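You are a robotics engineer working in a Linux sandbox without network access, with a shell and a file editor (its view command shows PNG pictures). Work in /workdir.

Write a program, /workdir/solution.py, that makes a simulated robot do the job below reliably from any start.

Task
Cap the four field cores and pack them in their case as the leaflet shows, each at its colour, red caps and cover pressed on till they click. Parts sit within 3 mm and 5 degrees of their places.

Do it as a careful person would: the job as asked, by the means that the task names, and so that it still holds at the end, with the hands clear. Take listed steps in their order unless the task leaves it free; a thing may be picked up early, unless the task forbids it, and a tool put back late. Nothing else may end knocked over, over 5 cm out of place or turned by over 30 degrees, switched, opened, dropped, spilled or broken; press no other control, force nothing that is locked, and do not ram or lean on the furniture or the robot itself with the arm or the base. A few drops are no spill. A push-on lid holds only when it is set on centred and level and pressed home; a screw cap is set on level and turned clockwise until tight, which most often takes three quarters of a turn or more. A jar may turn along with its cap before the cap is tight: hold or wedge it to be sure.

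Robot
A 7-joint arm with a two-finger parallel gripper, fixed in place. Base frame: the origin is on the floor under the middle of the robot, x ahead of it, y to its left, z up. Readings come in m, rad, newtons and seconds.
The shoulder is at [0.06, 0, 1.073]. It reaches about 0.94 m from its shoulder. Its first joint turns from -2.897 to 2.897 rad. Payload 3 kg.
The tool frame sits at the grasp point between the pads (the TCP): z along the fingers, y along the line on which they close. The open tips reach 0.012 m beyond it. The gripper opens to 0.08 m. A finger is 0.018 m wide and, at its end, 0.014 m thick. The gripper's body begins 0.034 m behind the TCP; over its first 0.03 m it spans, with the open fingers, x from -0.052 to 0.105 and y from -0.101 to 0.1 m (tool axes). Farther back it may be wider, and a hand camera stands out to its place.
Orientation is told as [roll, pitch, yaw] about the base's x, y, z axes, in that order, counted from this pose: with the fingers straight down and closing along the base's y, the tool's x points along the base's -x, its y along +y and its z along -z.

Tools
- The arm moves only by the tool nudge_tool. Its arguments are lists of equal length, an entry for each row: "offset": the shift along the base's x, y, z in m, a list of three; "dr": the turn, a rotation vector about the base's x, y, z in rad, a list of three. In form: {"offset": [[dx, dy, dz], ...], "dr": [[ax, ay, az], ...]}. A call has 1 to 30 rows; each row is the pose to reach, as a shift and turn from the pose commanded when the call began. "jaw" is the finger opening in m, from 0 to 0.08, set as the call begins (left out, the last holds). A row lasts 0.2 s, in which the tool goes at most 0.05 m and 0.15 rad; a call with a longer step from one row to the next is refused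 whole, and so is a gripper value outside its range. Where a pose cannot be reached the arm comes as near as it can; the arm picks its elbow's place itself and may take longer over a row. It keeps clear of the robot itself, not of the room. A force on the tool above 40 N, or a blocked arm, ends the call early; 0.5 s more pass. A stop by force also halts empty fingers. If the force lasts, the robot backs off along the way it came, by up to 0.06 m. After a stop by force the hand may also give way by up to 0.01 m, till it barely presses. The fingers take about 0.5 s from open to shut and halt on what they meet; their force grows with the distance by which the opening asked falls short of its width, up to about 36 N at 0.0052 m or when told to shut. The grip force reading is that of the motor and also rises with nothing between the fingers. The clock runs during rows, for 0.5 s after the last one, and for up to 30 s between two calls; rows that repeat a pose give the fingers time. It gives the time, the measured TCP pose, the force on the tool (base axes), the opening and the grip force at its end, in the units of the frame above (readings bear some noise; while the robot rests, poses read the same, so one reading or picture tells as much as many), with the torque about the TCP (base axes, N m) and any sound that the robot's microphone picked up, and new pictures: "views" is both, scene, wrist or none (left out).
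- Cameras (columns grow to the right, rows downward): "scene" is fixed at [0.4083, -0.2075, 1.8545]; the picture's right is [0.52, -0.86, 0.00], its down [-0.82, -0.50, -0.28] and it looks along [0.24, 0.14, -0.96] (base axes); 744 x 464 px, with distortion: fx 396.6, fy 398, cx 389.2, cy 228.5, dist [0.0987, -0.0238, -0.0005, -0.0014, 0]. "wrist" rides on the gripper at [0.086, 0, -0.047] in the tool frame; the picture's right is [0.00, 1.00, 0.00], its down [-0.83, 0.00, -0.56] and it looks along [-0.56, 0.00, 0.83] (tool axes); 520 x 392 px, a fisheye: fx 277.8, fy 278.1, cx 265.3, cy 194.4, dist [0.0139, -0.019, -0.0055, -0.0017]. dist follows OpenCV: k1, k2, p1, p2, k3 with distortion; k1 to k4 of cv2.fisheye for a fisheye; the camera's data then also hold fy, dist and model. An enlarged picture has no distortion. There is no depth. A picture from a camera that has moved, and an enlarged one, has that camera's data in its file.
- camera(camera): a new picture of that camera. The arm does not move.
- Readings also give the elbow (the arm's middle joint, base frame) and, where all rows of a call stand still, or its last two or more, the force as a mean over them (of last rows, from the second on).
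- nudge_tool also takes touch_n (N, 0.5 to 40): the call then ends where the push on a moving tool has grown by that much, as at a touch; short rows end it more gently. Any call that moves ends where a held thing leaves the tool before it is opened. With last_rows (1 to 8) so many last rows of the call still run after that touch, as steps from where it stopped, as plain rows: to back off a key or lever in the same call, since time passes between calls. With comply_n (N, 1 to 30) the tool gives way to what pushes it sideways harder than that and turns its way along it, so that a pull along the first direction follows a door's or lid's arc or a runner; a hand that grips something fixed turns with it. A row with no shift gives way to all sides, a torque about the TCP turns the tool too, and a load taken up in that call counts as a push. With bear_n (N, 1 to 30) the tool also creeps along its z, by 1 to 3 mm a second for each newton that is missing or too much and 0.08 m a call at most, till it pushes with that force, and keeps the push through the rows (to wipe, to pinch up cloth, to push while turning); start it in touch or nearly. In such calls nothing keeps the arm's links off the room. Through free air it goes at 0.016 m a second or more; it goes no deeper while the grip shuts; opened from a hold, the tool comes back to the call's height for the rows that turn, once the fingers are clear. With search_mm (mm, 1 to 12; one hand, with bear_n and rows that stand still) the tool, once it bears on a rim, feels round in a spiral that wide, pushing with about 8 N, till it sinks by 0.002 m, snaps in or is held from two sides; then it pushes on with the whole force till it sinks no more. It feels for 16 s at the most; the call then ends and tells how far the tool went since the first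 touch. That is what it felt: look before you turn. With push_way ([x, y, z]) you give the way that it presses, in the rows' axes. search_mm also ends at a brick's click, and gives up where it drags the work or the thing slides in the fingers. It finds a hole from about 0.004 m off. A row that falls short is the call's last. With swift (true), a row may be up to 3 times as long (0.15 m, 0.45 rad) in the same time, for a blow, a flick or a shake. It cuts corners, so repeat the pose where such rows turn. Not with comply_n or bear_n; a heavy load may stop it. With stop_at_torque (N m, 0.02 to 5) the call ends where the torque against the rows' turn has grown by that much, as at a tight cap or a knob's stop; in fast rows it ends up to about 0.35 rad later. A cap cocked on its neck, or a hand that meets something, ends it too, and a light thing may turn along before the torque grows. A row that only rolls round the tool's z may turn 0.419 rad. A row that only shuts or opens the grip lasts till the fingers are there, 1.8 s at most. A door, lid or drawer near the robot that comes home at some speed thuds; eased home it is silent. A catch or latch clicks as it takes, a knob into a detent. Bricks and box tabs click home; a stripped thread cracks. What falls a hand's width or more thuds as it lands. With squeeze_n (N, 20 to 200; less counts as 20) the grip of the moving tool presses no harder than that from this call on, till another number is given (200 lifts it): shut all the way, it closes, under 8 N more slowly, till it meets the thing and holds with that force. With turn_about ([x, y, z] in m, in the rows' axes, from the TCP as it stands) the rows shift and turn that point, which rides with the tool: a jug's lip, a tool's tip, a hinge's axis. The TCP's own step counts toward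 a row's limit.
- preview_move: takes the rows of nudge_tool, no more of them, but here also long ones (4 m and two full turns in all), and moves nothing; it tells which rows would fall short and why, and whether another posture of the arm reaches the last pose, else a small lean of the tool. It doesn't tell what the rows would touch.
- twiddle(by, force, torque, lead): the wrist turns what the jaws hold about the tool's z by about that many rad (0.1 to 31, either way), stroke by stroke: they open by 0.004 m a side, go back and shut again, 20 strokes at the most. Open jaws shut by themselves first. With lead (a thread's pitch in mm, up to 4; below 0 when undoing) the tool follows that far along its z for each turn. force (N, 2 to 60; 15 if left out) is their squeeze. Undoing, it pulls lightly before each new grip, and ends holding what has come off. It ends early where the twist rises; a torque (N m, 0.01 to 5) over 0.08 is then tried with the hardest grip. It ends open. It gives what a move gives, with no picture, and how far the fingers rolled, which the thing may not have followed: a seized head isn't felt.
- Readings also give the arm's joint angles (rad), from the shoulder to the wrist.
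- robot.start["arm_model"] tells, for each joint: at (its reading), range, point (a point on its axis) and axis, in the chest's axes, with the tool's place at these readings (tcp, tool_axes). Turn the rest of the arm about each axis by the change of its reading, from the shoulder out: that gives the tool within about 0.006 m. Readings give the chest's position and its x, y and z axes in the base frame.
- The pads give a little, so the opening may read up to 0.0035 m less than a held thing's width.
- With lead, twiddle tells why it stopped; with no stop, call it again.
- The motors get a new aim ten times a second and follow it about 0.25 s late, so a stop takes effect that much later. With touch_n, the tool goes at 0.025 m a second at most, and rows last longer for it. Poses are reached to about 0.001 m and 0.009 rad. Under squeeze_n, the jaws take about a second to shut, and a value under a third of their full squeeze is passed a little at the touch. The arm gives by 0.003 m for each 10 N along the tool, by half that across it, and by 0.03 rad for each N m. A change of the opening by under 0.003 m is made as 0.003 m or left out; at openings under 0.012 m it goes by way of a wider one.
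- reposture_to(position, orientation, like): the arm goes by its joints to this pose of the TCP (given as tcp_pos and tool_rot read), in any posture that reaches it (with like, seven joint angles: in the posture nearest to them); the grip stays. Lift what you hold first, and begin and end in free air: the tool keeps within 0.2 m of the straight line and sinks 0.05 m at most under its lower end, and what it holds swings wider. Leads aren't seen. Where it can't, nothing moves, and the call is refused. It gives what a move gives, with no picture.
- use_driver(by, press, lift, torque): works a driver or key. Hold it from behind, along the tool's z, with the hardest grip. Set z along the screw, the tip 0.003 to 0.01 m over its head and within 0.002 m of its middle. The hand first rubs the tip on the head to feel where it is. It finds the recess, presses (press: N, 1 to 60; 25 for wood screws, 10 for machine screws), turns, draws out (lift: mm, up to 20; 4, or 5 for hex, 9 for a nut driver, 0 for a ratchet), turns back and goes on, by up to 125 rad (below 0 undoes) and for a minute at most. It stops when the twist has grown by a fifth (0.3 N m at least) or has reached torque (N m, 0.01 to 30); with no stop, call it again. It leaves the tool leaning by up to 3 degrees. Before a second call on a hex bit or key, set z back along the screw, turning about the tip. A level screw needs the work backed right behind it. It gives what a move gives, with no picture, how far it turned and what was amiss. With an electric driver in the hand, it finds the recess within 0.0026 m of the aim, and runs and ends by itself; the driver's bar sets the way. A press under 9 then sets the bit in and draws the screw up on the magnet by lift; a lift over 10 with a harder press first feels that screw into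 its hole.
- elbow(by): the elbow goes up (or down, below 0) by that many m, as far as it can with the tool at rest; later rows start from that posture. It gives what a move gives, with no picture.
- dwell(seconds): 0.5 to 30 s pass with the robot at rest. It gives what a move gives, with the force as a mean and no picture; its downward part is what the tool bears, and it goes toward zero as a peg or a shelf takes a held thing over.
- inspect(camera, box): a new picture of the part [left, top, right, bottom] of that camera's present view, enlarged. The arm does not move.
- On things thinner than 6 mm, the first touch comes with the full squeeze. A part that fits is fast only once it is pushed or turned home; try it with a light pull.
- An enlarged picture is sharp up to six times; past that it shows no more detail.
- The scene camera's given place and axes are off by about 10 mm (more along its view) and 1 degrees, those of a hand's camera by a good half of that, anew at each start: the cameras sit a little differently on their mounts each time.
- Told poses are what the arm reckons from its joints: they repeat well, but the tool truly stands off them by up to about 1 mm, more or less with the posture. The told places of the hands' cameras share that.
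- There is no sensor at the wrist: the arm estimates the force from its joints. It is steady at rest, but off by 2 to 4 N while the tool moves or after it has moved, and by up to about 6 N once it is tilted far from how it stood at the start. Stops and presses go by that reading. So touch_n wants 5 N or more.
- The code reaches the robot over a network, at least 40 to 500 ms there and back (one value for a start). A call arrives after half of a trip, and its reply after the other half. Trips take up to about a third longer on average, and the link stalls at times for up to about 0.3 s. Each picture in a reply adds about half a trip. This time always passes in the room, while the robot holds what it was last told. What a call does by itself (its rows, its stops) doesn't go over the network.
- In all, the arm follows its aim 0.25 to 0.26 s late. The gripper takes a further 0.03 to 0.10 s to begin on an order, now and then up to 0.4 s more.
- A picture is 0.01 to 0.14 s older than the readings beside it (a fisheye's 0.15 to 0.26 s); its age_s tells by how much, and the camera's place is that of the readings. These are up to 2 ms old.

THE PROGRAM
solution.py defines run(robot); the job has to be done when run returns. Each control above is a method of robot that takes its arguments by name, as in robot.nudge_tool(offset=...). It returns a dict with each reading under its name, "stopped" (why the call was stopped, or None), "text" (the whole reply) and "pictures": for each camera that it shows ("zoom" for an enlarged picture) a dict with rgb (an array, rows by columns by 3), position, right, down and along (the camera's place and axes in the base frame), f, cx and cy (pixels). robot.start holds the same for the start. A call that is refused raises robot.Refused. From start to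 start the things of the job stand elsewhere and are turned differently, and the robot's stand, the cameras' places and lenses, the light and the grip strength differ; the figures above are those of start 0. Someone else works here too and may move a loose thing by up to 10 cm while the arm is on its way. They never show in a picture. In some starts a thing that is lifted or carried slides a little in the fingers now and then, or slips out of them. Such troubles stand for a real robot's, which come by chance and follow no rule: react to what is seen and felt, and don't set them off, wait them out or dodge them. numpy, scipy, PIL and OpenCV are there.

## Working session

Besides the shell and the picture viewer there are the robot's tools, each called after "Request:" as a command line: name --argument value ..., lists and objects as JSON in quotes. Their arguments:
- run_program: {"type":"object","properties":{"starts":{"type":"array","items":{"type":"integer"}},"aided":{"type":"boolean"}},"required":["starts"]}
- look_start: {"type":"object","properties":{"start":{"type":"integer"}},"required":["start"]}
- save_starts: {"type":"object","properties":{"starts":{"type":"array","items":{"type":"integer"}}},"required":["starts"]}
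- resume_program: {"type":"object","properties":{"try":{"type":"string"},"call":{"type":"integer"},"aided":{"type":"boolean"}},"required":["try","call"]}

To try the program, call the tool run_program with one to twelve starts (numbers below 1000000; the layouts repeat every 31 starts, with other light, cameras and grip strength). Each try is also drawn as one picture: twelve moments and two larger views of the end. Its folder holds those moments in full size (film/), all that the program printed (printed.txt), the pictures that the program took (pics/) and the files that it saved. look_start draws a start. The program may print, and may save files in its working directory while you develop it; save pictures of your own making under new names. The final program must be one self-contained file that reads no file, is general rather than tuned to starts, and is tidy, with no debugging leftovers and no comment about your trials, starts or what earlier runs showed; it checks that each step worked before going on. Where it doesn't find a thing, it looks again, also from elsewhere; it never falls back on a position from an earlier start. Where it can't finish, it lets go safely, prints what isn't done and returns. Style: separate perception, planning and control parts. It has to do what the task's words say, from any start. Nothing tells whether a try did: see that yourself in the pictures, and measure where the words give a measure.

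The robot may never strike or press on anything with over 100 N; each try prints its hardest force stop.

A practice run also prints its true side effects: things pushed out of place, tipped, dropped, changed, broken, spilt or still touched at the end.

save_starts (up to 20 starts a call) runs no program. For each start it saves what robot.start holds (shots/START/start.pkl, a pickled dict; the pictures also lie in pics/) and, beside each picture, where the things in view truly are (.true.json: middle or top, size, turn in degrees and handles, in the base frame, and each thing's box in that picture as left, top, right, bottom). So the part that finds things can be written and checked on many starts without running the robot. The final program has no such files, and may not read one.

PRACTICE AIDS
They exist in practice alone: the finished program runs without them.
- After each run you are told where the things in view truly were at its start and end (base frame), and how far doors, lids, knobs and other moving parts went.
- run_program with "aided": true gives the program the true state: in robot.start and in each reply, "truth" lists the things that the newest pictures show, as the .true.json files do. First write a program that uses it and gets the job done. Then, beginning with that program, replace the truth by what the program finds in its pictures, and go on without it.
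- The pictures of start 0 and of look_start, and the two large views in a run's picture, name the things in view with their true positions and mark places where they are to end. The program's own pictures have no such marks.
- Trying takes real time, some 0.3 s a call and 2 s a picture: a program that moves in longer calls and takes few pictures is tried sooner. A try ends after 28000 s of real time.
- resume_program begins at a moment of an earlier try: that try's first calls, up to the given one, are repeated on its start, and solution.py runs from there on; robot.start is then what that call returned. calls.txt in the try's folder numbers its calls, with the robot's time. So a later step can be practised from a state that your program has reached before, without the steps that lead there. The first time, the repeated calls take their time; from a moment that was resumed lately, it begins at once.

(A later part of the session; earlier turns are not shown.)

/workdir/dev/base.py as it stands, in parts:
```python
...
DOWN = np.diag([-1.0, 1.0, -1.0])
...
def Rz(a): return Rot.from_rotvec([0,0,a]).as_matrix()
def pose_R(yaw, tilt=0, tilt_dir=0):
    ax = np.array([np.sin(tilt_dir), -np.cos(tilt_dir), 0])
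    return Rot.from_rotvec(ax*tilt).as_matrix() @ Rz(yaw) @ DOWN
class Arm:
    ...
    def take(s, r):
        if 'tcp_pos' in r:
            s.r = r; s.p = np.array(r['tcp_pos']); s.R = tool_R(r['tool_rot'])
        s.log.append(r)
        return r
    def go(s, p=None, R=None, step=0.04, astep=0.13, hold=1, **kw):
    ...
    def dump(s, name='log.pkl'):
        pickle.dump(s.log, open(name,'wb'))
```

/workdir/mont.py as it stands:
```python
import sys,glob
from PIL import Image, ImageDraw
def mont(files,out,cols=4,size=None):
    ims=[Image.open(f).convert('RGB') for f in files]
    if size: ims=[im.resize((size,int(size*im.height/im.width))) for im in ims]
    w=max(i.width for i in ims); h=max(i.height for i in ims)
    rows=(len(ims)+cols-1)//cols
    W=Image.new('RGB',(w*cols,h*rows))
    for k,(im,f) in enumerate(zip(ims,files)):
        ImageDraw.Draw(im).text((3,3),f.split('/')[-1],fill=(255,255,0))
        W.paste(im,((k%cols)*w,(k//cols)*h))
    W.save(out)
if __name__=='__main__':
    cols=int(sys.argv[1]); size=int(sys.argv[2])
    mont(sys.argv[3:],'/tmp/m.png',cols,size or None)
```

View /tmp/m1.png

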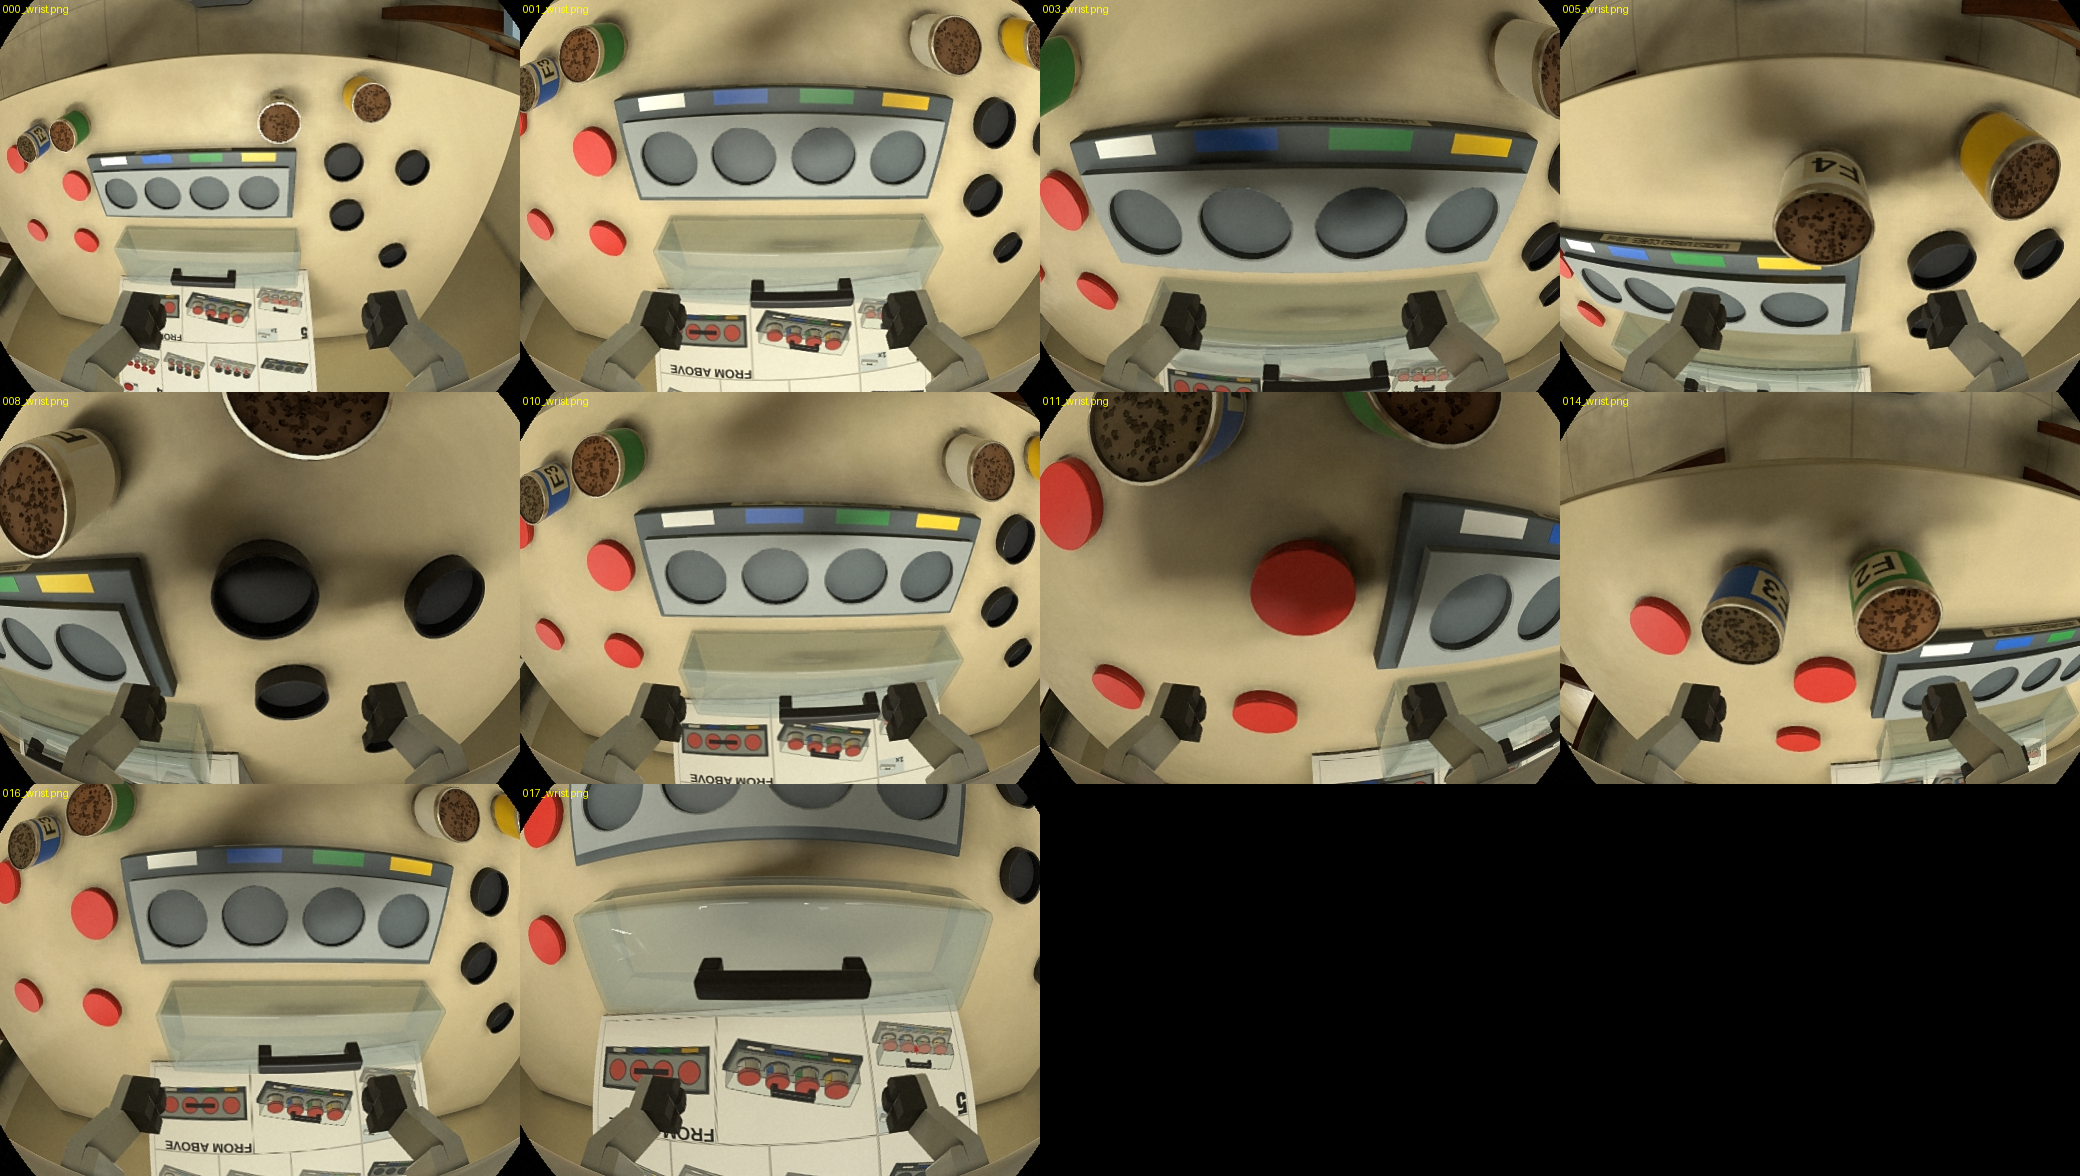

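View /tmp/m.png

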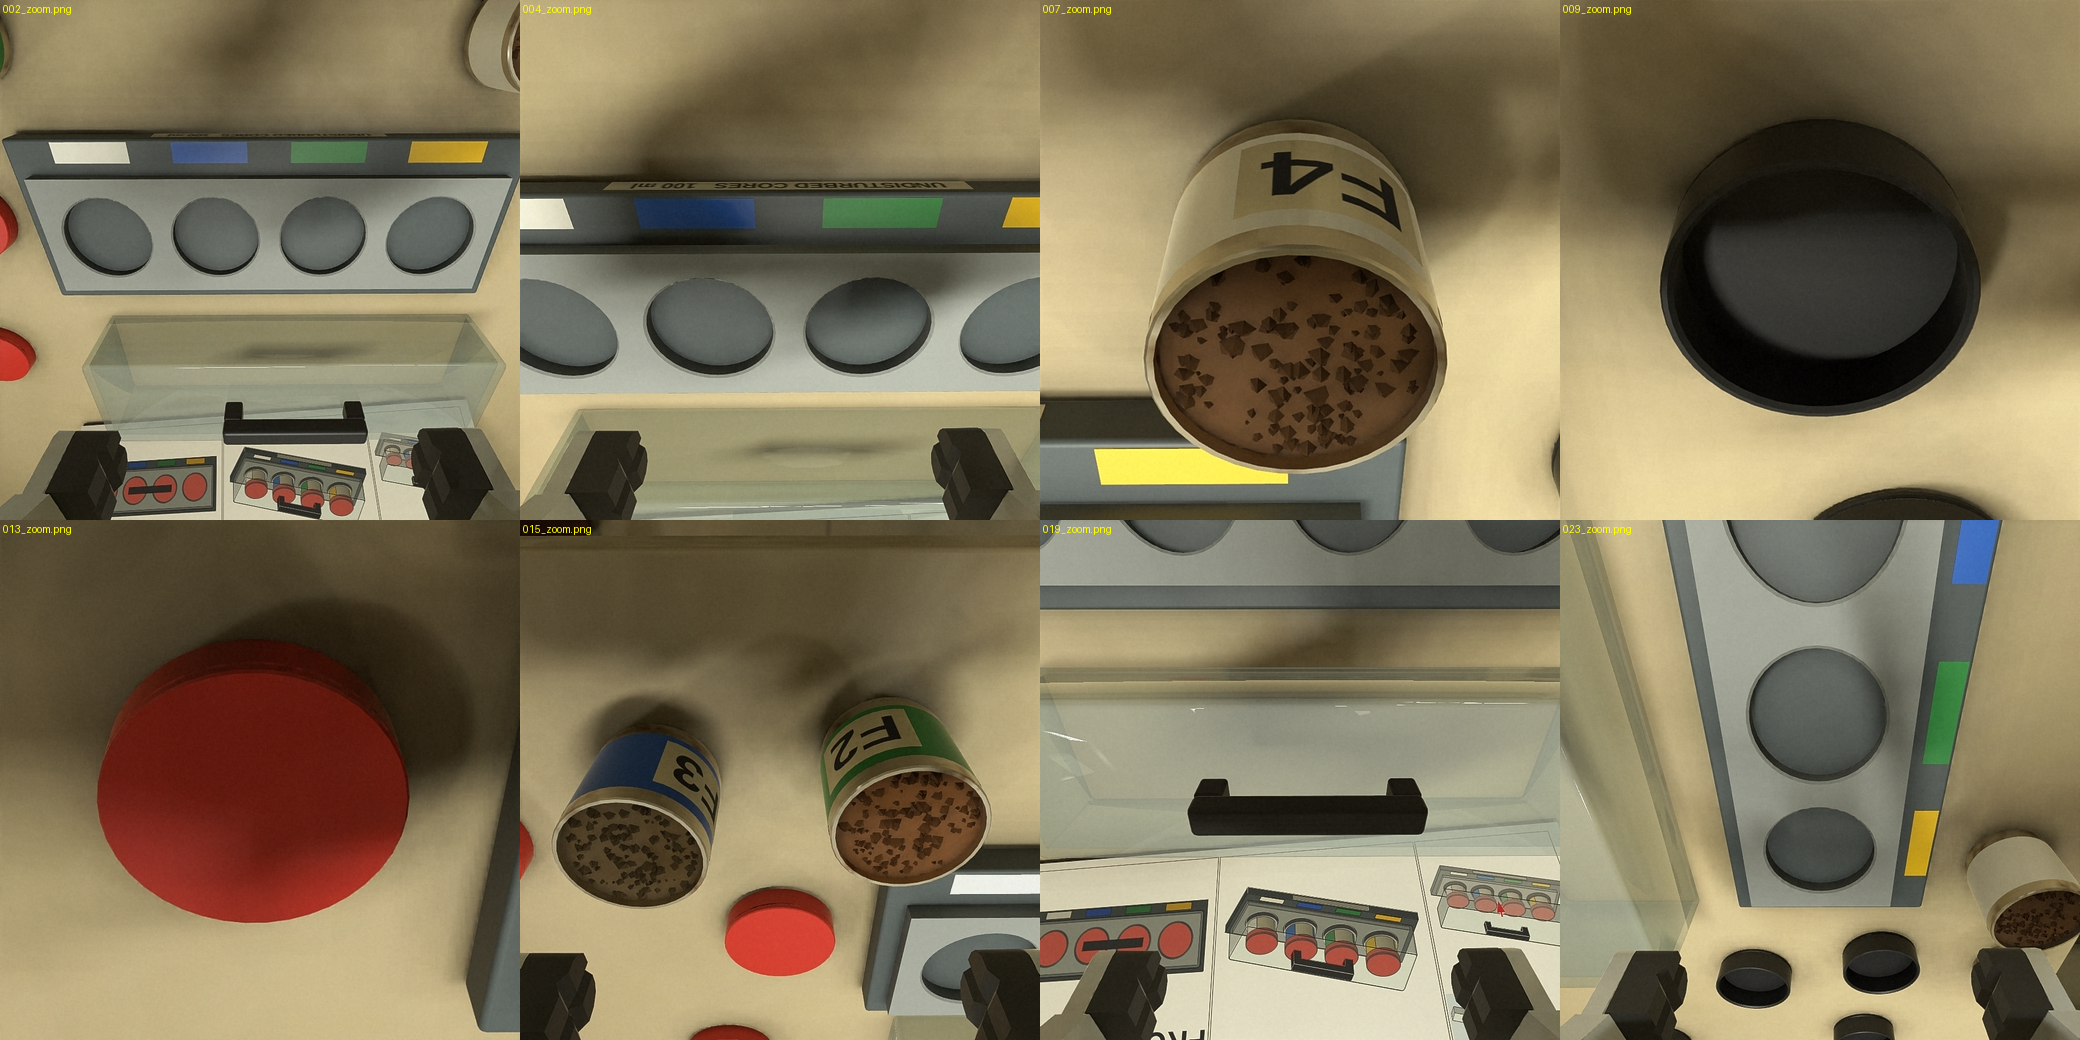

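```bash
cd /workdir; cat dev/base.py > solution.py; cat >> solution.py <<'EOF'
def run(robot):
    a = Arm(robot)
    def shot(p,R,boxes=([100,35,430,355],)):
        r=a.go(p,R,views='wrist',hold=3)
        if r['stopped']: print(r['text'])
        for b in boxes:
            z=a.take(robot.inspect(camera='wrist',box=b))
    def aim(target,yaw,dist,tilt=0):
        R=Rz(yaw)@Rot.from_rotvec([0,tilt,0]).as_matrix()@DOWN
        cam=np.array(target)-dist*(R@np.array([-.56,0,.83]))
        return cam-R@np.array([.086,0,-.047]),R
    c=[0.55,0.03,0.76]
    for yaw,d,t in [(0,.3,0),(0,.22,0),(0,.3,.4),(-0.8,.27,0),(-1.57,.27,0),(-.7,.3,-.2),(0.8,.27,0.2),(1.57,.27,0),(1.57,.2,0),(2.4,.3,0),(3.14,.3,0),(3.14,.24,.3)]:
        shot(*aim(c,yaw,d,t))
    c=[0.689,0.049,0.81]
    for yaw,d,t in [(1.57,.25,0),(1.57,.18,0),(0.8,.25,0),(0,.25,0),(0,.18,0),(0,.25,-.4),(-1.57,.22,0)]:
        shot(*aim(c,yaw,d,t))
    shot([0.55,0.03,1.1],pose_R(0,.4,0))
    shot([0.5,0.2,1.1],pose_R(0,.4,0))
    shot([0.45,0.03,1.15],pose_R(0,0,0))
    c=[0.436,0.17,0.78]
    for yaw,d,t in [(0,.2,0),(0,.2,-.3),(1.57,.2,0),(3.14,.2,0)]:
        shot(*aim(c,yaw,d,t),boxes=[[195,125,335,265]])
    c=[0.51,0.271,0.75]
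    for yaw,d,t in [(3.14,.2,0),(1.57,.2,0),(0,.2,0)]:
        shot(*aim(c,yaw,d,t),boxes=[[195,125,335,265]])
    c=[0.547,-0.189,0.75]
    for yaw,d,t in [(0,.2,0),(1.57,.2,0),(3.14,.2,0)]:
        shot(*aim(c,yaw,d,t),boxes=[[195,125,335,265]])
    a.go([0.62,-0.3,0.9],pose_R(2.7))
    az=np.arctan2(-.3,.56)
    for tilt in [0,10,20,25,30,35,40,45]:
        R=pose_R(az+np.pi,np.radians(tilt),az); p=np.array([.06+.92*np.cos(az),.92*np.sin(az),.752])
        p0=p-0.15*np.array([np.cos(az),np.sin(az),0])
        w=Rot.from_matrix(R@a.R.T).as_rotvec()
        offs=[(p0+(p-p0)*t-a.p).tolist() for t in np.linspace(0,1,16)]
        r=robot.preview_move(offset=offs,dr=[w.tolist()]*16)
        print(tilt,r['text'][:500],{k:v for k,v in r.items() if k!='text'} if tilt==0 else '')
    a.go([0.5,-0.1,0.95],pose_R(1.57,1.2,0.5),views='scene')
    a.dump()
EOF
```

```text
(no output)
```

Request:
run_program --starts '[19]' --aided true

```text
start 19: the program ran to its end; ended at 100 s after 74 calls; force stops 0; side effects: none; picture: runs/005_start19/film.png
truly, at the start (base frame, m): foot cap middle [0.51, 0.271, 0.748], turned -50.0 degrees; field core middle [0.405, 0.284, 0.765], turned -124.0 degrees; foot cap middle [0.516, 0.393, 0.748], turned 75.0 degrees; field core middle [0.435, -0.146, 0.765], turned -55.0 degrees; foot cap middle [0.61, 0.292, 0.748], turned -160.0 degrees; field core middle [0.446, -0.241, 0.765], turned -149.0 degrees; foot cap middle [0.719, 0.414, 0.748], turned 153.0 degrees; field core middle [0.436, 0.17, 0.765], turned -107.0 degrees; top cap middle [0.547, -0.189, 0.746], turned -4.0 degrees; top cap middle [0.481, -0.337, 0.746], turned 8.0 degrees; top cap middle [0.682, -0.225, 0.746], turned -5.0 degrees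; top cap middle [0.666, -0.377, 0.746], turned 142.0 degrees; case cover middle [0.689, 0.049, 0.786], turned -90.0 degrees; core case middle [0.549, 0.03, 0.752], turned -90.0 degrees
truly, at the end (base frame, m): foot cap middle [0.51, 0.271, 0.748], turned -50.0 degrees; field core middle [0.405, 0.284, 0.765], turned -124.0 degrees; foot cap middle [0.516, 0.393, 0.748], turned 75.0 degrees; field core middle [0.435, -0.146, 0.765], turned -55.0 degrees; foot cap middle [0.61, 0.292, 0.748], turned -160.0 degrees; field core middle [0.446, -0.241, 0.765], turned -149.0 degrees; foot cap middle [0.719, 0.414, 0.748], turned 153.0 degrees; field core middle [0.436, 0.17, 0.765], turned -107.0 degrees; top cap middle [0.547, -0.189, 0.746], turned -4.0 degrees; top cap middle [0.481, -0.337, 0.746], turned 8.0 degrees; top cap middle [0.682, -0.225, 0.746], turned -5.0 degrees; top cap middle [0.666, -0.377, 0.746], turned 142.0 degrees; case cover middle [0.689, 0.049, 0.786], turned -90.0 degrees; core case middle [0.549, 0.03, 0.752], turned -90.0 degrees; leaflet middle [0.869, 0.038, 0.873], turned -84.0 degrees
 0.414, 0.748], 'size': [0.059, 0.059, 0.017], 'yaw': 153.0, 'tilt': 0, 'foot_top_z': [0.74, 0.757]}, {'name': 'field core', 'centre': [0.436, 0.17, 0.765], 'size': [0.053, 0.053, 0.05], 'yaw': -107.0, 'tilt': 0, 'foot_top_z': [0.74, 0.79]}, {'name': 'top cap', 'centre': [0.547, -0.189, 0.746], 'size': [0.059, 0.059, 0.013], 'yaw': -4.0, 'tilt': 0, 'foot_top_z': [0.74, 0.753]}, {'name': 'top cap', 'centre': [0.481, -0.337, 0.746], 'size': [0.059, 0.059, 0.013], 'yaw': 8.0, 'tilt': 0, 'foot_top_z': [0.74, 0.753]}, {'name': 'top cap', 'centre': [0.682, -0.225, 0.746], 'size': [0.059, 0.059, 0.013], 'yaw': -5.0, 'tilt': 0, 'foot_top_z': [0.74, 0.753]}, {'name':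 'top cap', 'centre': [0.666, -0.377, 0.746], 'size': [0.059, 0.059, 0.013], 'yaw': 142.0, 'tilt': 0, 'foot_top_z': [0.74, 0.753]}, {'name': 'case cover', 'centre': [0.689, 0.049, 0.786], 'size': [0.324, 0.096, 0.093], 'yaw': -90.0, 'tilt': 0, 'foot_top_z': [0.74, 0.833], 'handles': [[0.689, 0.049, 0.826]]}, {'name': 'core case', 'centre': [0.549, 0.03, 0.752], 'size': [0.336, 0.12, 0.024], 'yaw': -90.0, 'tilt': 0, 'foot_top_z': [0.74, 0.764]}, {'name': 'leaflet', 'centre': [0.869, 0.038, 0.873], 'size': [0.42, 0.193, 0.265], 'yaw': -84.0, 'tilt': 0, 'foot_top_z': [0.74, 1.005]}], 'pictures': {}}
10 would fall short: row 8, 9, 10, 11, 12, 13, 14, 15, 16 (row 8: the arm is stretched; short by 0.011 m and 0.0 rad; no clear posture reaches the last pose from here) 
20 would fall short: row 10, 11, 12, 13, 14, 15, 16 (row 10: joint 2 at its end (1 is at the shoulder); short by 0.005 m and 0.0 rad; no clear posture reaches the last pose from here) 
25 would fall short: row 11, 12, 13, 14, 15, 16 (row 11: joint 2 at its end (1 is at the shoulder); short by 0.005 m and 0.0 rad; no clear posture reaches the last pose from here) 
30 would fall short: row 12, 13, 14, 15, 16 (row 12: joint 2 at its end (1 is at the shoulder); short by 0.007 m and 0.0 rad; no clear posture reaches the last pose from here) 
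35 would fall short: row 13, 14, 15, 16 (row 13: joint 2 at its end (1 is at the shoulder); short by 0.01 m and 0.0 rad; no clear posture reaches the last pose from here) 
40 would fall short: row 13, 14, 15, 16 (row 13: joint 2 at its end (1 is at the shoulder); short by 0.007 m and 0.0 rad; no clear posture reaches the last pose from here) 
45 would fall short: row 13, 14, 15, 16 (row 13: joint 2 at its end (1 is at the shoulder); short by 0.006 m and 0.0 rad; no clear posture reaches the last pose from here)
```

```bash
cd /workdir; cat > dev/vis0.py <<'EOF'
import numpy as np, cv2, pickle
from scipy.spatial.transform import Rotation as Rot
def rotation(v): return cv2.Rodrigues(np.asarray(v,float))[0]
class View:
    def __init__(s,pic):
        s.rgb=pic['rgb']; s.h,s.w=s.rgb.shape[:2]
        A=np.column_stack([pic['right'],pic['down'],pic['along']]); u,_,vt=np.linalg.svd(A); s.R0=u@vt
        s.t0=np.array(pic['position'],float); s.f=np.array([pic['f'],pic.get('fy',pic['f'])]); s.c=np.array([pic['cx'],pic['cy']])
        s.model=pic.get('model'); s.dist=pic.get('dist'); s.mount(np.zeros(7))
        s.img=cv2.GaussianBlur(s.rgb.astype(np.float32),(0,0),0.7)
    def mount(s,m):
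        s.t=s.t0+s.R0@m[:3]; s.R=s.R0@rotation(m[3:6]); s.k=1+(m[6] if len(m)>6 else 0); return s
    def project(s,P):
        q=(P-s.t)@s.R
        if s.model=='fisheye':
            r=np.hypot(q[...,0],q[...,1])+1e-12; th=np.arctan2(r,q[...,2]); t2=th*th; k=s.dist
            d=th*(1+t2*(k[0]+t2*(k[1]+t2*(k[2]+t2*k[3])))); xy=q[...,:2]*(d/r)[...,None]
        else:
            xy=q[...,:2]/np.maximum(q[...,2:],1e-6)
            if s.model:
                k=s.dist; r2=(xy**2).sum(-1); x,y=xy[...,0],xy[...,1]; g=1+r2*(k[0]+r2*(k[1]+r2*k[4]))
                xy=np.stack([x*g+2*k[2]*x*y+k[3]*(r2+2*x*x),y*g+k[2]*(r2+2*y*y)+2*k[3]*x*y],-1)
        return xy*s.f*s.k+s.c
    def sample(s,uv,img=None):
        uv=uv.astype(np.float32)
        return cv2.remap(s.img if img is None else img,uv[...,0],uv[...,1],cv2.INTER_LINEAR)
def rect(v,o,ex,ey,nx,ny,res):
    X,Y=np.meshgrid((np.arange(nx)-nx/2)*res,(np.arange(ny)-ny/2)*res)
    P=np.array(o)+X[...,None]*np.array(ex)+Y[...,None]*np.array(ey)
    return v.sample(v.project(P),v.rgb)
def load(run):
    return pickle.load(open(f'/workdir/runs/{run}/log.pkl','rb'))
EOF
cat > /tmp/a.py <<'EOF'
import sys; sys.path.insert(0,'/workdir/dev')
from vis0 import *
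L=load('005_start19'); V=[View(p) for r in L[1:] for k,p in r.get('pictures',{}).items()]
print(len(V))
out=[]
for i,z in [(1,.764),(1,.755),(21,.764)]:
    im=rect(V[i],[.549,.03,z],[0,-1,0],[-1,0,0],1500,560,.00025)
    for x in range(-18,19):
        cv2.line(im,(750+x*40,0),(750+x*40,12 if x%5 else 30),(255,0,0),1)
    for y in range(-7,8):
        cv2.line(im,(0,280+y*40),(12 if y%5 else 30,280+y*40),(255,0,0),1)
    out.append(im)
cv2.imwrite('/tmp/m.png',np.vstack(out)[:,:,::-1])
EOF
python3 /tmp/a.py; cp /tmp/m.png /tmp/m1.png;  python3 mont.py 6 340 runs/005_start19/pics/*zoom.png
```

```text
65
```

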